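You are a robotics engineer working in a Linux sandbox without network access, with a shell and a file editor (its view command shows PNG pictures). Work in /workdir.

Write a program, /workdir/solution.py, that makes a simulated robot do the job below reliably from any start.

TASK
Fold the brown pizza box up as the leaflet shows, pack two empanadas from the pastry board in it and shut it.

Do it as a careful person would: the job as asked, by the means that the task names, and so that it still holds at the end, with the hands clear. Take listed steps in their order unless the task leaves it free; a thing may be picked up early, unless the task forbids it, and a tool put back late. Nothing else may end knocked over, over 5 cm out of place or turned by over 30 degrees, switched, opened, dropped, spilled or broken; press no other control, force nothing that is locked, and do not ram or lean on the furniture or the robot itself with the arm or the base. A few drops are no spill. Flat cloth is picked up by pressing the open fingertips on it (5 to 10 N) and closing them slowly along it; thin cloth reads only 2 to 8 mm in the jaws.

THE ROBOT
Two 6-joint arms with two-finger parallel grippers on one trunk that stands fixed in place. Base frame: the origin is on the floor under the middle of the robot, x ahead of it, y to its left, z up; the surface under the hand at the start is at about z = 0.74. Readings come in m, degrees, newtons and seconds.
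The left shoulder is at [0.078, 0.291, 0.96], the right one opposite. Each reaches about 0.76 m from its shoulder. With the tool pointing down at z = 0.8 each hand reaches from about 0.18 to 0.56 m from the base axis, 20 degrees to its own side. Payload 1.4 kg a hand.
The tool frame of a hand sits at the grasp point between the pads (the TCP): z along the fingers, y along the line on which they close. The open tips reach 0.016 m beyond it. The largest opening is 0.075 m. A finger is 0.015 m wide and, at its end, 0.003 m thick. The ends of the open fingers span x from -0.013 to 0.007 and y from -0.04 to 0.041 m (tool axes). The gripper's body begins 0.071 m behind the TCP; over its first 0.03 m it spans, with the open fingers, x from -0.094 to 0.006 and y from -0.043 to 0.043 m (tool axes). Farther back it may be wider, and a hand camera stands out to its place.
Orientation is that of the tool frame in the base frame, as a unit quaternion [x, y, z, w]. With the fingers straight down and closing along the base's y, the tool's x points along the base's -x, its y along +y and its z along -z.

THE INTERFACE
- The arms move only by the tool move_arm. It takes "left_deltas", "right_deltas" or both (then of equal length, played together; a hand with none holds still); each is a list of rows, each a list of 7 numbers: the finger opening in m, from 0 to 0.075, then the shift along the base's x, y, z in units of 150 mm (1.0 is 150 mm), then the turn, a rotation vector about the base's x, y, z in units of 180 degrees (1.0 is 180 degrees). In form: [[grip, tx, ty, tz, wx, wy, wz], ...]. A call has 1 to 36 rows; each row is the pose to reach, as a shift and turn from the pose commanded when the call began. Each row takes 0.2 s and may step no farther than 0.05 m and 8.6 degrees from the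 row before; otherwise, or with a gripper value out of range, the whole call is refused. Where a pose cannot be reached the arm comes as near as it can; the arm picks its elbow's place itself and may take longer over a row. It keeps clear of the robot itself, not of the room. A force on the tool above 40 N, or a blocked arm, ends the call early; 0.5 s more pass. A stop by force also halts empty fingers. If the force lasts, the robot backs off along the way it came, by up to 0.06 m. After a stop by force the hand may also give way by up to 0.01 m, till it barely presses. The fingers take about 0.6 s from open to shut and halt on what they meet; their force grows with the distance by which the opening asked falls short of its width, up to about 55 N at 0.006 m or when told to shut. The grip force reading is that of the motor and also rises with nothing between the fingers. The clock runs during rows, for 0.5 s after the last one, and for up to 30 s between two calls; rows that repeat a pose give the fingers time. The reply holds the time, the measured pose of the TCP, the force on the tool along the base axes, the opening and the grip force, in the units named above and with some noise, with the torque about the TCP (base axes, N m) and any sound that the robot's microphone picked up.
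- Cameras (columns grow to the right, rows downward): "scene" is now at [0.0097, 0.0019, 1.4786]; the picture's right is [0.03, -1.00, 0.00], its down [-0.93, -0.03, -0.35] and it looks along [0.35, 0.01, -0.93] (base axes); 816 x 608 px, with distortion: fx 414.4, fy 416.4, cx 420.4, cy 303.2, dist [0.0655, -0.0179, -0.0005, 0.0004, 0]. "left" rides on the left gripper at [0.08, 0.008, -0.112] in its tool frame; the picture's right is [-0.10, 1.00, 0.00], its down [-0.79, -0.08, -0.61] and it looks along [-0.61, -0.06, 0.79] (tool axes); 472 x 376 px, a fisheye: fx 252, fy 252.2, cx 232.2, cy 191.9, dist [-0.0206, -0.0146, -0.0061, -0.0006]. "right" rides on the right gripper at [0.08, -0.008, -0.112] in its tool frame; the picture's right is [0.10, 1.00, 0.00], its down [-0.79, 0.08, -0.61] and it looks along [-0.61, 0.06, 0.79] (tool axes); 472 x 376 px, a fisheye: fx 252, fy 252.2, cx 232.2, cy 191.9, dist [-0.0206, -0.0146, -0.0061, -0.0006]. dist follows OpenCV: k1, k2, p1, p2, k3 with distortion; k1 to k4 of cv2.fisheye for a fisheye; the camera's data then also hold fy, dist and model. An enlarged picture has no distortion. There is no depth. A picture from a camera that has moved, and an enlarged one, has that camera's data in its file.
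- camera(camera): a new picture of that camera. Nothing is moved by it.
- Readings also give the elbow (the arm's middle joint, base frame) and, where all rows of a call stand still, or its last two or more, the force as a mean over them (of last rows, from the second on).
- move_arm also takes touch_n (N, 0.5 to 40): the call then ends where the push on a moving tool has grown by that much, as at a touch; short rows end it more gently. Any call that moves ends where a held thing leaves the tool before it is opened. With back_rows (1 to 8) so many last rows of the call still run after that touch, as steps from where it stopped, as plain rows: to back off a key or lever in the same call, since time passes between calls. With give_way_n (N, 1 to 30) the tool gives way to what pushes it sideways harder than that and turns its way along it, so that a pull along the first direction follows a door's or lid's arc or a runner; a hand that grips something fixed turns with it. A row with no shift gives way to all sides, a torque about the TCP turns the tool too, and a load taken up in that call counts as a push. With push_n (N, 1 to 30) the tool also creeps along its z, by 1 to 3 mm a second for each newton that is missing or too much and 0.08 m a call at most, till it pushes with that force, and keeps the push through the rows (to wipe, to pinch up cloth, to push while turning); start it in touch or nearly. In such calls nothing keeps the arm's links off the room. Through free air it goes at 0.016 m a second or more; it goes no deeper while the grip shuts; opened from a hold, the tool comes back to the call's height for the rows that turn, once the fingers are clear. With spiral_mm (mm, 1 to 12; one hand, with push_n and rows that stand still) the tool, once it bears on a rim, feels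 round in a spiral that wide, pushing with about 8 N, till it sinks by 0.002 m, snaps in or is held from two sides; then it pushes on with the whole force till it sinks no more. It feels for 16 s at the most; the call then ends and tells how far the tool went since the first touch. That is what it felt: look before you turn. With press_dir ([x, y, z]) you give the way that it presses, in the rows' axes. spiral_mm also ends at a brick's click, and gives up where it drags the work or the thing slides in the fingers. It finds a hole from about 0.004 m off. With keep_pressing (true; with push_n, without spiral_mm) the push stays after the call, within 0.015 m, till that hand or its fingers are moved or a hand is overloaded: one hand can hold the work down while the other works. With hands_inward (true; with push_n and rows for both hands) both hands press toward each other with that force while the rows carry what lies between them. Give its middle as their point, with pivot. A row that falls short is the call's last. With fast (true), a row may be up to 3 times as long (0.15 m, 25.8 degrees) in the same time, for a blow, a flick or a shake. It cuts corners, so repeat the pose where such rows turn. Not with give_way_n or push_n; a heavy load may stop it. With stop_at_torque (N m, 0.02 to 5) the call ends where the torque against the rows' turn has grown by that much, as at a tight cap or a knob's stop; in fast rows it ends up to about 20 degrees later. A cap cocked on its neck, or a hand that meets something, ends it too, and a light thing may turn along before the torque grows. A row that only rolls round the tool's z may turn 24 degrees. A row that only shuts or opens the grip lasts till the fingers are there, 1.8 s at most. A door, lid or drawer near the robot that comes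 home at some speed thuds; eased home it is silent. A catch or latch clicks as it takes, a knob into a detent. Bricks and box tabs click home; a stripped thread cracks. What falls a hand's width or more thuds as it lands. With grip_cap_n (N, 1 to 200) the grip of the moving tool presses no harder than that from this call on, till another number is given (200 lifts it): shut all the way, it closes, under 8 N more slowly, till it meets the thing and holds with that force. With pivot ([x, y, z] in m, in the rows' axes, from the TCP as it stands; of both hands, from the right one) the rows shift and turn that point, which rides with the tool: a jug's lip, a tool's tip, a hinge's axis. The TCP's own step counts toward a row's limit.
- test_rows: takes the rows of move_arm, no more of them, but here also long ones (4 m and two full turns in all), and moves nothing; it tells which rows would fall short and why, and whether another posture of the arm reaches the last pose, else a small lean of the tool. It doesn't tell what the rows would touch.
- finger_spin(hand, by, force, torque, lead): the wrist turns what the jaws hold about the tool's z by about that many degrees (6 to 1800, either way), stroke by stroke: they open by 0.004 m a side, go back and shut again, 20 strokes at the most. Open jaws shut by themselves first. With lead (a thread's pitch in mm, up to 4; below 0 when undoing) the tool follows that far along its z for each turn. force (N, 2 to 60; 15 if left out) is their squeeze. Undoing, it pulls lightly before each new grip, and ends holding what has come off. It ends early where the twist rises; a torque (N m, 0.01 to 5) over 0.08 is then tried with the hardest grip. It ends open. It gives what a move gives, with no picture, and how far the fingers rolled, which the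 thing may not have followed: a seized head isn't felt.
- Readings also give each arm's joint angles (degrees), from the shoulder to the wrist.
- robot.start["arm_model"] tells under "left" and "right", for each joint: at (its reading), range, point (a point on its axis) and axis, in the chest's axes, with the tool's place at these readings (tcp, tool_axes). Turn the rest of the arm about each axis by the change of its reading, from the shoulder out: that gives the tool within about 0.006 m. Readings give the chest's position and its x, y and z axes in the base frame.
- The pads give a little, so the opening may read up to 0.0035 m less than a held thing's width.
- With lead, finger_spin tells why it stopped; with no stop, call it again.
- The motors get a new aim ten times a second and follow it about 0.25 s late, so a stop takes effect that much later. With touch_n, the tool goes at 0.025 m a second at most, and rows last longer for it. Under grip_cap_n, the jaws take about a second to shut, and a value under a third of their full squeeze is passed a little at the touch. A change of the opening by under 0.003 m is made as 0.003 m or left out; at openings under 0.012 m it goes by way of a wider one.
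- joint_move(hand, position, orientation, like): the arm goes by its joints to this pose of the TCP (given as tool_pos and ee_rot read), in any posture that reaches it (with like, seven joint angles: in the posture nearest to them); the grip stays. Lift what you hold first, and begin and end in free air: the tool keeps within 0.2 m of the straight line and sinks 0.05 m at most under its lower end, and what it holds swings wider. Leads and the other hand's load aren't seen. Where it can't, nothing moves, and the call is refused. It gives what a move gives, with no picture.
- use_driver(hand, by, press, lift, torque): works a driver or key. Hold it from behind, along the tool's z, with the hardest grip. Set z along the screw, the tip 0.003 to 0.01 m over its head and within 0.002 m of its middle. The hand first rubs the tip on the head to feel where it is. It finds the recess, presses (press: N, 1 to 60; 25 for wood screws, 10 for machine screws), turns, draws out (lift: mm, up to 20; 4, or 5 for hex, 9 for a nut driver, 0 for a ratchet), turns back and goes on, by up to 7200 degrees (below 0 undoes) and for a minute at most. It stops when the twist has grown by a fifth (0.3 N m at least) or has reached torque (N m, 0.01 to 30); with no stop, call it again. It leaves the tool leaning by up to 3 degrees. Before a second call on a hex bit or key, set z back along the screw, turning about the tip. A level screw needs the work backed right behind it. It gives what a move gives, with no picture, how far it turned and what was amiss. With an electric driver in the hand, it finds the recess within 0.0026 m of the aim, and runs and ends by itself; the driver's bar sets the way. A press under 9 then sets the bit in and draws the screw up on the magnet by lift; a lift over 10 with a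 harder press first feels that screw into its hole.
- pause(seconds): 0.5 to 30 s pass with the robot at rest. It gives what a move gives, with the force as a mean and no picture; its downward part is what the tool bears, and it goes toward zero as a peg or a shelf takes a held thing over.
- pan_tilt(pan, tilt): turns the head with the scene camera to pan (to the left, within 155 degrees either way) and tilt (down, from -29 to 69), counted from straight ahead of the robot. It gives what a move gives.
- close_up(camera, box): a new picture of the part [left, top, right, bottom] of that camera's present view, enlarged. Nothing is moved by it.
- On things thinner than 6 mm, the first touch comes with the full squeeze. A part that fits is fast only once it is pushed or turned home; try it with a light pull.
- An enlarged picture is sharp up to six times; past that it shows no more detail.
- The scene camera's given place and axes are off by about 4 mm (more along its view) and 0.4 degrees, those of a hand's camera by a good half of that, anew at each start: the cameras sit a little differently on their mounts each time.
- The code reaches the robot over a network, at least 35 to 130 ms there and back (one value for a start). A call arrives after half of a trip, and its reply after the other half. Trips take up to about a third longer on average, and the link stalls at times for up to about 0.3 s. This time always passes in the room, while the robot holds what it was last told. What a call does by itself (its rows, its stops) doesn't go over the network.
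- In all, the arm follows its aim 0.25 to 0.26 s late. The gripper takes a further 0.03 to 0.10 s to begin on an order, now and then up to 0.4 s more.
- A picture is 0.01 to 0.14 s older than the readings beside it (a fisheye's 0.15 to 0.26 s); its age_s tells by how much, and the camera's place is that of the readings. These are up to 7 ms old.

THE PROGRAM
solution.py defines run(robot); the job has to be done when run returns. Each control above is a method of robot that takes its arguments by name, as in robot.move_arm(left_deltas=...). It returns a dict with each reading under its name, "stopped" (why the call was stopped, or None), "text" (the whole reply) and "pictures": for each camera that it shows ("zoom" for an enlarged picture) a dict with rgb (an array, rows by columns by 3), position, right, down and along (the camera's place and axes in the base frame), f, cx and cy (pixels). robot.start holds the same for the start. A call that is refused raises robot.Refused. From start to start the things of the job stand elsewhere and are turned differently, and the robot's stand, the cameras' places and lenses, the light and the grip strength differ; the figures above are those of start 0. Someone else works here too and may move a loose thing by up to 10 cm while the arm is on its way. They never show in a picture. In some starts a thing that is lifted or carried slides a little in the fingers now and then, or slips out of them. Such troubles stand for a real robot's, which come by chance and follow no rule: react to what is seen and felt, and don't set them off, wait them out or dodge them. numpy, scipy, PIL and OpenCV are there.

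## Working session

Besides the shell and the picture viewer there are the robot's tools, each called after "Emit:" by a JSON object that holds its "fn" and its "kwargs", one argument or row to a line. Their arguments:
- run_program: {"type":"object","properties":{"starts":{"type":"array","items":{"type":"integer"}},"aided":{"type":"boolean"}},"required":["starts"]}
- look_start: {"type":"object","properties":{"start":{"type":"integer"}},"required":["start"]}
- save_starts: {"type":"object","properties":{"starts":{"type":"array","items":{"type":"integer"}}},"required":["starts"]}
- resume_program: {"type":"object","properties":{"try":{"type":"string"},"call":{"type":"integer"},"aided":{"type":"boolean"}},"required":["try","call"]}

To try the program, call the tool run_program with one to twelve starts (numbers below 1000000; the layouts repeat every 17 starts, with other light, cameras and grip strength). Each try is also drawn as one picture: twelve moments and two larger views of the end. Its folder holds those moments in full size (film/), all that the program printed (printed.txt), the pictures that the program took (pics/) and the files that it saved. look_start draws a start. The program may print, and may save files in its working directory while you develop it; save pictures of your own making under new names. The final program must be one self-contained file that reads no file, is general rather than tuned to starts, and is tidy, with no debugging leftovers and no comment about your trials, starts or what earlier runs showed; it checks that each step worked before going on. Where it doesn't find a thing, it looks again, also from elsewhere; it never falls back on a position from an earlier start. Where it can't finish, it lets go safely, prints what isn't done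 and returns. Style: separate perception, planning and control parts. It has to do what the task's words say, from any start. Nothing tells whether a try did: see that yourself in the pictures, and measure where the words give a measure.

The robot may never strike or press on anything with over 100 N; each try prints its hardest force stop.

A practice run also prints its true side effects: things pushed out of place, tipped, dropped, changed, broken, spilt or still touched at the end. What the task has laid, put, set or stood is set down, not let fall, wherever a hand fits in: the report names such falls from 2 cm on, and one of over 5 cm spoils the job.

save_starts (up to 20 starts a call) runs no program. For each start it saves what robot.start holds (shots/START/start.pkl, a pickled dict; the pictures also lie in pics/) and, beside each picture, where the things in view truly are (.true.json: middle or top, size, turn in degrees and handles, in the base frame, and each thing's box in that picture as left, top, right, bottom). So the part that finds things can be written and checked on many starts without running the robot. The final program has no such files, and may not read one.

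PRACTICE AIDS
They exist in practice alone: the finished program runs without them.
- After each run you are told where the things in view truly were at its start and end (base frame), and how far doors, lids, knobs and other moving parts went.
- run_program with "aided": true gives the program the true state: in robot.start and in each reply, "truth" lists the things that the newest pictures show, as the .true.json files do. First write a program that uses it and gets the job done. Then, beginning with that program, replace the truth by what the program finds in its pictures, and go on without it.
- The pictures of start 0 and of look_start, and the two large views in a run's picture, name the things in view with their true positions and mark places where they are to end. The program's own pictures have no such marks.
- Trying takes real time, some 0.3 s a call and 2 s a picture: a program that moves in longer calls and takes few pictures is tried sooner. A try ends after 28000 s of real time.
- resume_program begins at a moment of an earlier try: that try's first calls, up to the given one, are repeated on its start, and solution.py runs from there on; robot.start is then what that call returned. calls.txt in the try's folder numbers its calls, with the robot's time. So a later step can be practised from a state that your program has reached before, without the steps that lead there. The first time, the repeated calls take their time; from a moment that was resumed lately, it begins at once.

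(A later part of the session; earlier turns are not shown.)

```bash
cd /workdir && wc -l src/*.py && ls runs | tail -20
```

```text
   195 src/a_base.py
   401 src/b_perception.py
   146 src/c_kinematics.py
   274 src/d_control.py
   114 src/d_eyes.py
   695 src/e_strokes.py
   177 src/f_planning.py
   505 src/g_job.py
  2507 total
071_start24
071_start26
071_start27
071_start28
071_start32
072_start18
072_start19
072_start20
072_start22
072_start27
072_start28
073_start16
074_start16
075_start16
076_start35
076_start39
076_start41
076_start44
076_start45
076_start50
```

```bash
cd /workdir && cat src/a_base.py src/g_job.py
```

```text
"""Folds a pizza box from its flat blank, packs two empanadas in it and shuts it.

Lengths are in millimetres, forces in newtons and angles in degrees; only the arms'
joints are in radians. Places on the box are (u, v, z): from the middle of its floor,
v toward the lid, u across, z above the table. With the lid on the robot's left, the
"far" parts are at +u and the "near" ones at -u.

Parts: the box's shape, perception, the arms' kinematics, planning, control, the job.
"""
import copy
import itertools
from contextlib import suppress
from dataclasses import dataclass, field, replace
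from functools import cached_property, lru_cache
from math import acos, asin, atan2, cos, sin

import cv2
import numpy as np
from scipy.optimize import least_squares
from scipy.spatial import cKDTree
from scipy.spatial.transform import Rotation

X, Y, Z = np.eye(3)
DOWN = np.diag([-1.0, 1.0, -1.0])
HANDS = ("left", "right")


class Setback(Exception):
    """An attempt has to be broken off; the step can be tried again after a look."""


class NoWay(Setback):
    """A move is not possible; nothing has moved."""


class GiveUp(Exception):
    """The job cannot be finished."""


def cos_sin(degrees):
    return np.cos(np.radians(degrees)), np.sin(np.radians(degrees))


def cross(a, b):
    return np.array([a[1] * b[2] - a[2] * b[1], a[2] * b[0] - a[0] * b[2], a[0] * b[1] - a[1] * b[0]])


def norm(v):
    return float(np.sqrt(np.dot(v, v)))


def from_rotvec(vector):
    return cv2.Rodrigues(np.asarray(vector, float))[0]


def to_rotvec(matrix):
    return Rotation.from_matrix(matrix).as_rotvec()


def turn(axis, degrees):
    return from_rotvec(np.asarray(axis, float) * np.radians(degrees) / max(norm(axis), 1e-12))


def wrap(degrees):
    return (degrees + 180) % 360 - 180


def other(hand):
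    return HANDS[hand == "left"]


# ---------------------------------------------------------------------------------------
# The box's shape
# ---------------------------------------------------------------------------------------

CARD = 3.0
HALF_U, HALF_V = 81.5, 76.5     # the floor, to its creases
SIDE_V = 73.5                   # the sides end here, and the ears begin
WALL = 43.1                     # a wall, from crease to crease
WALL_TOP = 6.6
LID_U, LID_LENGTH = 77.3, 142.9
SIDES = {"near": -1, "far": 1}


class Panel:
    """A convex piece of the flat blank that hangs on its parent along its first edge."""

    def __init__(self, parent, corners):
        self.parent = parent
        flat = np.array(corners, float)
        edges = np.roll(flat, -1, axis=0) - flat
        normals = edges[:, ::-1] * [1, -1] / np.linalg.norm(edges, axis=1)[:, None]
        self.normals = normals * np.sign(((flat - flat.mean(0)) * normals).sum(1))[:, None]
        self.offsets = (flat * self.normals).sum(1)
        self.corners = np.c_[flat, np.full(len(flat), CARD / 2)]
        self.hinge = self.corners[:2].mean(0)
        self.outward = np.r_[-self.normals[0], 0]
        self.length = ((self.corners - self.hinge) @ self.outward).max()


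def _panels():
    def strip(v0, half0, v1, half1):
        return [(-half0, v0), (half0, v0), (half1, v1), (-half1, v1)]

    panels = {
        "floor": Panel(None, strip(-HALF_V, HALF_U, HALF_V, HALF_U)),
        "front wall": Panel("floor", strip(-HALF_V, 83, -119.7, 83)),
        "wall top": Panel("front wall", strip(-119.7, 79, -126.3, 78.6)),
        "inner wall": Panel("wall top", strip(-126.3, 78.6, -168.6, 75.9)),
        "back wall": Panel("floor", strip(HALF_V, 82.5, 119.6, 82.5)),
        "lid": Panel("back wall", strip(119.6, LID_U, 262.5, LID_U)),
        "flap": Panel("lid", strip(262.5, 72.3, 296.3, 60.4)),
    }
    for name, sign in SIDES.items():
        for part, parent, corners in (
            ("side", "floor", [(HALF_U, -SIDE_V), (HALF_U, SIDE_V), (124.7, SIDE_V), (124.7, -SIDE_V)]),
            ("front ear", name + " side",
             [(84.3, -SIDE_V), (122.4, -SIDE_V), (122.4, -109.5), (112.6, -129.2), (84.3, -129.2)]),
            ("back ear", name + " side",
             [(84.3, SIDE_V), (122.4, SIDE_V), (122.4, 103.4), (112.6, 123.2), (84.3, 123.2)]),
            ("wing", "lid", [(LID_U, 125.5), (LID_U, 254.8), (112, 241.5), (112, 164.2), (105.5, 149.8),
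                             (98.5, 139.3), (91.3, 131.3), (84.5, 127.3)]),
        ):
            panels[f"{name} {part}"] = Panel(parent, [(sign * u, v) for u, v in corners])
    return panels


PANELS = _panels()

# One half of the flat blank's outer edge, in runs without a slit.
OUTLINE = (
    [(0, -167.6), (27.1, -167.6), (29.2, -170.6), (60.4, -170.6), (62.3, -167.6), (75.9, -167.6), (79, -119.7)],
    [(84.3, -120), (84.3, -129.2), (112.6, -129.2), (122.4, -109.5), (122.4, -73.6), (124.7, -73.6),
     (124.7, 73.6), (122.4, 73.6), (122.4, 103.4), (112.6, 123.2), (84.3, 123.2)],
    [(84.5, 127.3), (91.3, 131.3), (98.5, 139.3), (105.5, 149.8), (112, 164.2), (112, 241.5), (77.3, 254.8),
     (77.3, 262.5), (72.3, 262.5), (60.4, 296.3), (0, 296.3)],
)


class Box:
    """Where the box lies, and how far each crease is folded (0 flat, 90 square)."""

    def __init__(self, origin, yaw, angles=None):
        self.origin = np.array(origin, float)
        self.yaw = float(yaw)
        self.axes = turn(Z, yaw)
        self.angles = {**dict.fromkeys(PANELS, 0.0), **(angles or {})}
        self._frames = None

    def placed(self, x, y, yaw):
        return Box((x, y, self.origin[2]), yaw, self.angles)

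    def folded(self, angles):
        return Box(self.origin, self.yaw, {**self.angles, **angles})

    @property
    def place(self):
        return np.array([*self.origin[:2], self.yaw])

    def way_to(self, goal):
        """About how far the card has to move to lie like the goal."""
        return norm((goal.place - self.place) * (1, 1, 2.5))

    def point(self, local):
        return self.origin + np.asarray(local, float) @ self.axes.T

    def local(self, point):
        return (np.asarray(point) - self.origin) @ self.axes

    def holds(self, xy):
        return bool(np.all(np.abs(self.local([*xy, 0])[:2]) < (HALF_U, HALF_V)))

    def frames(self):
        """For each panel the rotation and shift that take it from the flat blank into the room."""
        if self._frames is None:
            self._frames = {"floor": (self.axes, self.origin)}
            for name, panel in PANELS.items():
                if panel.parent:
                    rotation, shift = self._frames[panel.parent]
                    fold = turn(cross(panel.outward, Z), self.angles[name])
                    self._frames[name] = (rotation @ fold, shift + rotation @ (panel.hinge - fold @ panel.hinge))
        return self._frames

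    def corners(self):
        return {name: PANELS[name].corners @ r.T + t for name, (r, t) in self.frames().items()}

    def distance(self, points, ignore=()):
        """About how near the points come to the card."""
        nearest = np.inf
        for name, (rotation, shift) in self.frames().items():
            if name not in ignore and len(points):
                flat = (points - shift) @ rotation
                beside = (flat[:, :2] @ PANELS[name].normals.T - PANELS[name].offsets).max(1)
                nearest = min(nearest, np.hypot(np.maximum(beside, 0), flat[:, 2] - CARD / 2).min() - CARD / 2)
        return nearest


# ---------------------------------------------------------------------------------------
# The job
# ---------------------------------------------------------------------------------------

class Step:
    """A part of the job: when it is done, which strokes may do it, and what they should leave.

    `teams` gives alternatives; each is a list of strokes for the working hand, and maybe one for the other.
    """

    tries, needed = 4, True
    result = {}         # the creases as the step should leave them
    watch = {}          # the creases to measure after each attempt, with their least and most angle
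    stages = ({},)      # the states in which it calls for different strokes
    headroom = 80       # how high a hand has to rise to be clear of the box

    def __init__(self):
        self.upset = False      # the last attempt was broken off
        self.chosen = ()        # its strokes
        self.failed = []        # the stances of attempts that were broken off

    def weigh(self, strokes):
        for stroke in strokes:
            stroke.cost += self.failed.count(stroke.stance)
        return strokes

    def perform(self, job, stroke, holder=None):
        if holder:
            job.bring(holder)
            holder.run(job.bot)
        job.bring(stroke, self.watch if isinstance(stroke, Pinch) else None)
        stroke.run(job.bot)
        if isinstance(stroke, Pinch):
            job.box = job.glance(stroke.hand, self.watch)
        else:
            job.park(stroke.hand)
            job.look(self.watch, self.result)


def pinches(kind, box, panel, asides=(0,)):
    along_u = PANELS[panel].outward[0] == 0
    cameras = {"left": (180,) if along_u else (90, 270), "right": (180,) if along_u else (270, 90)}
    usual = "right" if panel == "inner wall" else "left"
    return [([kind(hand, box, camera, lean, cost + i / 4 + (hand != usual) / 2, panel=panel, aside=aside)
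              for hand in HANDS for i, aside in enumerate(asides)
              for camera, lean, cost in level_stances(cameras[hand], (0, 10, -8, 20))],)]


class LiftInnerWall(Step):
    what, tries = "lift the inner wall's edge off the table", 5
    result, watch = {"inner wall": 10}, {"inner wall": (0, 40)}

    def done(self, job):
        return job.box.angles["inner wall"] >= 6

    def teams(self, box):
        return pinches(FirstLift, box, "inner wall", (0, -15))


class RaiseSide(Step):
    tries = 8

    def __init__(self, side):
        super().__init__()
        self.what, self.sign, self.panel = f"raise the {side} side", SIDES[side], side + " side"
        ears = [f"{side} {end} ear" for end in ("front", "back")]
        self.result = {self.panel: 86, **dict.fromkeys(ears, -20)}
        self.watch = {self.panel: (0, 95), **dict.fromkeys(ears, (-50, 0))}
        self.stages = ({self.panel: 0}, {self.panel: 12})

    def done(self, job):
        return job.box.angles[self.panel] >= 79

    def teams(self, box):
        if box.angles[self.panel] < (20 if self.upset else 5):
            return pinches(FirstLift, box, self.panel, (0, 20, -20))
        teams = []
        for hand, way, cameras in (("left", 1, (90, 270, 135, 225, 180)), ("right", -1, (270, 90, 225, 135, 180))):
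            sweeps = [Sweep(hand, box, camera, lean, cost + i / 2 + (way < 0) / 2, panel=self.panel, aside=way * aside)
                      for i, aside in enumerate((10, 40))
                      for camera, lean, cost in stances(cameras if self.sign > 0 else cameras[:2],
                                                        (0, 12 * self.sign), (0, 15 * way, 30 * way))]
            spots = [(u, -way * v) for v in (15, 40) for u in (0, -20 * self.sign)]
            teams.append((sweeps, holders(other(hand), box, spots, 24)))
        return teams


class FoldEar(Step):
    def __init__(self, side, end):
        super().__init__()
        self.what, self.side, self.end = f"fold the {side} {end} ear in", side, end
        self.ear = f"{side} {end} ear"
        self.result, self.watch = {self.ear: 87}, {self.ear: (-50, 100), side + " side": (55, 95)}

    def done(self, job):
        return job.box.angles[self.ear] >= 72

    def teams(self, box):
        way, teams = 1 if self.end == "back" else -1, []
        bearings = ((180 + 90 * way, 0), (180 + 70 * way, 0), (180 + 55 * way, 0), (180, 55), (180 - 20 * way, 50))
        for hand, outward in (("left", 1), ("right", -1)):
            folds = [EarFold(hand, box, camera, lean, cost + i / 4 + (outward != way), side=self.side, end=self.end,
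                             swivel=swivel) for i, (bearing, swivel) in enumerate(bearings)
                     for camera, lean, cost in stances((bearing,), (0, -9, 6), np.array([0, 12, 22, -8]) * outward)]
            spots = [(0, -95 * way)] if outward == way else [(-u * SIDES[self.side], 100 * way) for u in (45, 62)]
            teams.append((folds, holders(other(hand), box, spots, 20)))
        return teams


class StraightenSide(Step):
    tries, needed = 2, False

    def __init__(self, side):
        super().__init__()
        self.what, self.sign, self.panel = f"straighten the {side} side", SIDES[side], side + " side"
        self.result, self.watch, self.stages = {self.panel: 86}, {self.panel: (55, 95)}, ({self.panel: 72},)

    def done(self, job):
        return job.box.angles[self.panel] >= 82

    def teams(self, box):
        return [([Straighten(hand, box, *stance, panel=self.panel, aside=35 * way)
                  for stance in stances(cameras, (14 * self.sign, 5 * self.sign), (0, 15 * way, 30 * way))],
                 holders(other(hand), box, [(0, -95 * way)], 20))
                for hand, way, cameras in (("right", -1, (270, 125, 235, 180)), ("left", 1, (90, 235, 125, 180)))]


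class CloseFront(Step):
    what, tries, headroom = "fold the front wall over and click its tabs in", 5, 110
    result = {"front wall": 89.5, "wall top": 87, "inner wall": 92.5, "near side": 89.5, "far side": 89.5,
              **{f"{side} {end} ear": 88 for side in SIDES for end in ("front", "back")}}
    watch = {"front wall": (0, 95), "wall top": (0, 100), "inner wall": (0, 115)}

    def done(self, job):
        return job.bot.clicks > 0 and sum(job.box.angles[name] for name in self.watch) > 245

    def teams(self, box):
        if self.upset and sum(box.angles[name] for name in self.watch) < 15:
            return pinches(FirstLift, box, "inner wall", (-15, -20, 0))
        rolls = [FrontWall("right", box, *stance) for stance in level_stances((180,), (12, 0, 25))]
        return [(rolls, holders("left", box, [(0, 50), (0, 35), (0, 95)], 24))]


class BendFlap(Step):
    """The wings are left springy: rubbing on the sides, they are what keeps the lid shut."""

    tries = 9

    def __init__(self, panel, enough):
        super().__init__()
        self.what, self.panel, self.enough = f"bend the lid's {panel} up", panel, enough
        self.result, self.watch = {panel: enough + 6}, {panel: (0, 100)}
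        self.stages = ({panel: 0}, {panel: 25})

    def done(self, job):
        return job.box.angles[self.panel] >= self.enough

    def teams(self, box):
        kind = FirstLift if box.angles[self.panel] < 13 else Curl
        return pinches(kind, box, self.panel, (0, -15) if self.panel == "flap" else (10, 20))


class CreaseBackWall(Step):
    what, headroom = "crease the back wall", 190
    result, watch = {"back wall": 31}, {"back wall": (0, 70), "lid": (0, 50), "near wing": (20, 95)}

    def done(self, job):
        return job.box.angles["back wall"] >= 20

    def teams(self, box):
        lifts = [RaiseLid("left", box, camera, lean, cost + (side == "far"), side=side) for side, sign in SIDES.items()
< truncated lines 369-371 >
...180,), (0, -15), (-35, -25, -42))]
        return [(lifts, holds)]


class Pack(Step):
    what, tries = "pack two empanadas", 7
    SPOTS = ((32, 3), (-32, 3))

    def done(self, job):
        return len(job.packed()) >= 2

    def teams(self, box, spot=SPOTS[0], grasps=((24, 0), (32, 0))):
        return [([Place("right", box, camera, grasp, i / 2 + abs(grasp[0] - 24) / 15 + abs(grasp[1]) / 5, spot=spot)
                  for i, camera in enumerate((270, 90)) for grasp in grasps],)]

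    def perform(self, job, _):
        fetch = self.plan(job)
        job.travel("right", fetch.hover())
        fetch.aim_at(job.eyes.empanada_under("right", fetch.empanada))
        try:
            fetch.run(job.bot)
            fetch.place.box = job.glance("right", loaded=True)
            fetch.place.run(job.bot)
        except Setback:
            if fetch.holds(job.bot):
                fetch.put_back(job.bot)
            raise
        job.park("right")
        job.look(whole=True)

    def plan(self, job):
        """An empanada that lies in the box but in the way of a second one is put right first."""
        box = job.box
        settled = [e for e in job.packed()
                   if abs(box.local([*e.middle, 0])[0]) > 18 and abs(wrap(2 * (e.yaw - box.yaw - 90))) < 40]
        spot = self.SPOTS[any(box.local([*e.middle, 0])[0] > 0 for e in settled)]
        grasps = list(itertools.product((24, 14, 32, 4), (0, -8, 8, -15, 15, -22, 22)))
        places = [place for place in self.teams(box, spot, grasps)[0][0] if job.planner.shapes(place, 0)]
        fetches = [Fetch("right", box, camera, place.grasp, place.cost + 20 * (not box.holds(e.middle))
                         + norm(e.middle - box.origin[:2]) / 200, empanada=e, place=place)
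                   for e in job.empanadas if not any(e is s for s in settled)
                   for camera in (e.yaw + 180, e.yaw) for place in places]
        chosen = job.planner.choose([(self.weigh(fetches),)])
        if not chosen:
            raise Setback("no empanada is seen within reach")
        self.chosen = chosen
        return chosen[0]


class ShutLid(Step):
    what, tries, headroom = "shut the lid", 6, 210
    result, stages = {"back wall": 90, "lid": 92}, ({}, {"back wall": 90, "lid": 72, "near wing": 87, "far wing": 87})
    watch = {"back wall": (15, 93), "lid": (0, 93), "near wing": (10, 90), "far wing": (10, 90)}
    SQUEEZE = 7.5

    def done(self, job):
        return job.box.angles["back wall"] > 85 and job.box.angles["lid"] > 86

    def teams(self, box):
        if box.angles["back wall"] + box.angles["lid"] > 148:
            return [([LidPress("left", box, *stance) for stance in stances((180, 150), (0, -12), (10, 22))],
                     [Nudge("right", box, *stance) for stance in stances((180,), (-7, -20), (-44, -35))])]
        return [([Hook("left", box, *stance) for stance in stances((238,), (4, -4, 10), (10, 18, 4, 26))],
                 [Guide("right", box, *stance) for stance in stances((270,), (-12, -5, -18), (-10, -20, -30))])]

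    def perform(self, job, left, right):
        if isinstance(left, Hook):
            self.tuck_wings(job, left, right)
            guess = self.stages[1]
        else:
            self.press_home(job, left, right)
            guess = {**self.stages[1], **self.result}
        job.park("left")
        job.look(self.watch, guess)

    def tuck_wings(self, job, hook, guide):
        bot, squeeze = job.bot, self.SQUEEZE

        def both(left, right):
            bot.move({"left": left, "right": right})
            note_move(bot, hook)
            note_move(bot, guide)

        job.bring(guide)
        guide.go(bot, guide.in_front(50, -98, 38), guide.in_front(50, -82, 36))
        job.bring(hook)
        hook.go(bot, hook.at_edge(hook.first, 68, back=22))
        hook.go(bot, *(hook.at_edge(angle, 68, force=(0, -0.8, 0), rows=2)
                       for angle in (hook.first, *(a for a in (45, 58, 70, 80, 90) if a > hook.first))))
        hook.go(bot, *(hook.at_edge(angle, 68, force=(0, -back, -down), rows=3)
                       for angle, back, down in ((100, 1.4, 0.5), (110, 1.2, 1.4), (120, 0.6, 2.4))
                       if angle > min(hook.first, 119)))
        guide.go(bot, guide.in_front(50, -100, 45), guide.in_front(-30, -135, 90, 35))
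        guide.go(bot, guide.at((-118, -70, 125)), guide.on_wing(31, 0, 40, up=10))
        both([hook.at_edge(120, 50, force=(0, -0.6, -2.4), rows=4)], [guide.on_wing(31, 42, 25, rows=4)])
        rows = ((50, 60, 1.5), (46, 72, 3.5), (42, 84, 5.5), (40, 96, squeeze))
        both([hook.at_edge(120, 46, u, (-force, -0.3, -2.4), 3) for u, _, force in rows],
             [guide.on_wing(31, wing, 22, force, 3) for _, wing, force in rows])
        for angles, force in (((38, 45), squeeze), ((52, 60), 5), ((69,), 2)):
            both([hook.at_edge(90 + angle, 46, 40, (-force, -0.8, -2), 3) for angle in angles],
                 [guide.on_wing(angle, 96, 22 if angle < 55 else 17, force, 3) for angle in angles])
        both([hook.at_edge(159, 46, 40, (-1, -1, -2), 2), hook.at_edge(159, 62, 40, (0, -1, -2), 4)],
             [guide.on_wing(69, 90, 17, 1, 2), guide.on_wing(69, 30, 19, rows=4, up=20)])
        guide.go(bot, guide.at((-105, -110, 110)))
        job.park("right", only=True)
        hook.go(bot, hook.at_edge(159, 62, 40, rows=3, up=2), hook.at_edge(155, 62, 40, rows=3, up=10),
                hook.at_edge(150, 62, 40, rows=4, up=60))

    @staticmethod
    def press_home(job, press, nudge):
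        bot = job.bot
        job.bring(press)
        press.go(bot, press.on(60, rows=0), press.on(30), press.on(19, 3), press.on(15, 6), press.on(15, 10))
        press.go(bot, press.on(15, 3.5, -1))
        job.bring(nudge)
        nudge.go(bot, nudge.on(-85, 56))
        bot.settle("right", 1)
        for v, force in ((-70, 1.5), (-66, 3), (-64, 4)):
            nudge.go(bot, nudge.on(v, 56, force, 4))
            press.go(bot, press.on(15, 3.5, -0.6 * force))
        press.go(bot, press.on(10, 7, -2), press.on(8, 10, -2))
        nudge.go(bot, nudge.on(-100, 60), nudge.on(-150, 90))
        press.go(bot, press.on(3, 10, -1, 4), press.on(0, 14, -1, 4), press.on(0, 20, -1, 4))
        press.go(bot, press.on(0), press.on(10), press.at((0, 30, 120)))


def make_steps():
    return [LiftInnerWall(), RaiseSide("far"), RaiseSide("near"),
            *(FoldEar(side, end) for side in ("near", "far") for end in ("back", "front")),
            StraightenSide("far"), StraightenSide("near"), CloseFront(),
            BendFlap("far wing", 46), BendFlap("near wing", 40), BendFlap("flap", 84),
            CreaseBackWall(), Pack(), ShutLid()]


class Job:
    TABLE = 740.0
    GAZES = ((15, 62), (40, 55), (-20, 55), (10, 45))       # pan and tilt

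    def __init__(self, robot):
        self.bot = Bot(robot)
        self.eyes, self.planner = Eyes(self.bot), Planner(self.bot.arms)
        self.box, self.empanadas = Box((400, 100, self.TABLE), 0), []
        self.sightings = {hand: ([], []) for hand in HANDS}
        self.steps = make_steps()

    def prepare(self):
        self.persist("find the box", self.survey)
        self.persist("move the box within reach", self.relocate)
        for hand in HANDS:
            self.persist("calibrate an arm", lambda: self.calibrate(hand))

    def work(self):
        while self.steps:
            self.achieve(self.steps[0])
            self.steps.pop(0)

    def persist(self, what, action, tries=4):
        for _ in range(tries):
            try:
                return action()
            except Setback as setback:
                note("SETBACK", what, setback)
                self.recover(Step())
        raise GiveUp(f"could not {what}")

    def achieve(self, step):
        for _ in range(step.tries):
            if step.done(self):
                break
            note_step(self, step)
            try:
                step.perform(self, *self.strokes_for(step))
                step.upset = False
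            except Setback as setback:
                note("SETBACK", step.what, setback)
                step.upset = True
                step.failed += [stroke.stance for stroke in step.chosen]
                self.recover(step)
        if step.needed and not step.done(self):
            raise GiveUp(f"could not {step.what}")
        self.box = self.box.folded({name: angle for name, angle in step.result.items() if name not in step.watch})

    def strokes_for(self, step):
        for _ in range(3):
            step.chosen = self.planner.choose([list(map(step.weigh, team)) for team in step.teams(self.box)]) or ()
            if step.chosen:
                note("strokes", step.chosen)
                self.park(other(step.chosen[-1].hand), only=True)
                return step.chosen
            self.park()
            self.look(whole=True)
            self.relocate()
        raise Setback("the hands cannot reach")

    # Seeing

    def survey(self):
        self.park()
        for pan, tilt in self.GAZES:
            self.bot.call("pan_tilt", pan=pan, tilt=tilt)
            box = self.eyes.find_blank(self.TABLE)
            if box:
                self.box = box
                return self.look(whole=True)
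        raise Setback("the blank is not seen")

    def look(self, watch=None, guess=None, whole=False):
        self.box = self.eyes.box_from_above(self.box, watch or {}, guess or {})
        note_look(self, "look", self.box, watch)
        if whole:
            self.empanadas, self.planner.surroundings = self.eyes.table(self.box)

    def glance(self, hand, watch=None, loaded=False):
        box = self.eyes.box_from_hand(hand, self.box, watch or {}, loaded)
        note_look(self, "glance " + hand, box, watch)
        return box

    def packed(self):
        return [e for e in self.empanadas if np.all(np.abs(self.box.local([*e.middle, 0])[:2]) < (56, 30))]

    def calibrate(self, hand):
        """Finds where the hand really is from its camera's views of the flat blank, and from a touch."""
        arm, (sightings, touches) = self.bot.arms[hand], self.sightings[hand]
        way, fresh = 1 if hand == "left" else -1, []
        for bearing, v in ((90, 60), (170, 20), (240, 110), (130, -20)):
            cameras = [180 + way * (bearing + more - 180) for more in (0, 20, -20)]
            views = [Peer(hand, self.box, camera, lean, cost + i / 2, place=(u, way * v, 72))
                     for i, u in enumerate((0, -50, 50))
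                     for camera, lean, cost in stances(cameras, (0, -15, -30, 15), (0, 15 * way, 30 * way))]
            chosen = self.planner.choose([(views,)], spare=1)
            if chosen:
                self.travel(hand, chosen[0].hover())
                self.bot.settle(hand, 1)
                fresh += self.eyes.sight_hand(hand, self.box)
        self.park(hand)
        before = self.box
        self.look()
        if norm(self.box.place - before.place) > 3:
            raise Setback("the blank has moved")
        sightings += fresh
        if len(sightings) < 3 or not arm.calibrate(sightings, touches):
            raise Setback("too few views of the blank agree")
        chosen = self.planner.choose([(holders(hand, self.box, [(0, 20 * way), (-50, 60 * way)], 6),)])
        if chosen:
            self.bring(chosen[0])
            chosen[0].run(self.bot)
            touches.append((arm.joints - arm.offsets, self.TABLE + CARD - 0.5))
            arm.calibrate(sightings, touches)
            self.park(hand)

    # Moving

    def travel(self, hand, aim):
        self.bot.play({hand: self.planner.route(hand, aim, self.box)}, NO_CAP)

    def bring(self, stroke, watch=None):
        """Takes the hand to the stroke's start, and sets the stroke by what the hand's camera sees there."""
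        self.travel(stroke.hand, stroke.hover())
        stroke.box = self.glance(stroke.hand, watch)

    def lift(self, hand, height):
        """Lets go, takes the load off the hand and raises it straight up, as far as it can go of that way."""
        arm = self.bot.arms[hand]
        aim, up = arm.aim, arm.headroom(self.TABLE + height - arm.shape.hand[:, 2].min())
        opening = min(arm.opening + 10, WIDEST) if aim.opening == SHUT else aim.opening
        if up > 12 or aim.wrench.any() or aim.opening == SHUT:
            outward = Y if hand == "left" else -Y
            for aside in (0 * Y, 30 * outward, 30 * X, 70 * outward, 50 * (outward - X)):
                with suppress(NoWay):
                    self.bot.move({hand: [Aim(aim.tcp + aside / 5, aim.axes, opening, rows=3),
                                          Aim(aim.tcp + aside + up * Z, aim.axes, opening)]}, speed=120)
                    return
            raise NoWay(f"the {hand} hand cannot rise")

    def park(self, first="left", only=False, height=Step.headroom):
        for hand in (first,) if only else (first, other(first)):
            place = np.array(self.planner.PARK[hand], float)
            if norm(self.bot.arms[hand].aim.tcp - place) > 40:
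                self.lift(hand, height)
                self.travel(hand, Aim(place, DOWN))
            self.bot.pin_down(hand)

    def relocate(self):
        needs, angles = [], {}
        for step in self.steps:
            needs += [(step.teams, {**angles, **stage}) for stage in (step.stages if needs else ({}, *step.stages[1:]))]
            angles = {**angles, **step.result}
        strokes = self.planner.relocation(self.box, needs)
        if not strokes:
            raise Setback("no place for the box")
        start, goal = self.box, strokes[0].way[-1]
        if start.way_to(goal) < 6:
            return
        if len(strokes) == 1:
            self.bring(strokes[0])
        else:
            for drag in strokes:
                self.travel(drag.hand, drag.hover())
            self.look()
            if start.way_to(self.box) > 20:
                raise Setback("the box has moved")
        strokes[0].run(self.bot, *strokes[1:])
        self.box = goal
        self.park()
        self.look(whole=True)

    def recover(self, step):
        """Gets the hands clear after a setback, and looks what has become of things."""
        for first, height in zip(HANDS * 2, [step.headroom] * 2 + [Step.headroom] * 2):
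            try:
                self.park(first, height=height)
                return self.look(step.watch, step.result, whole=True) if self.eyes.table_edges else None
            except Setback as setback:
                note("SETBACK in recovery", setback)
        raise GiveUp("could not get the hands clear and see the box again")

    def let_go(self):
        for hand in HANDS:
            with suppress(Setback):
                self.lift(hand, Step.headroom)


def run(robot):
    job = Job(robot)
    try:
        job.prepare()
        job.work()
    except GiveUp as reason:
        job.let_go()
        print(f"Gave up: {reason}. Not done: {'; '.join(step.what for step in job.steps)}.")
```

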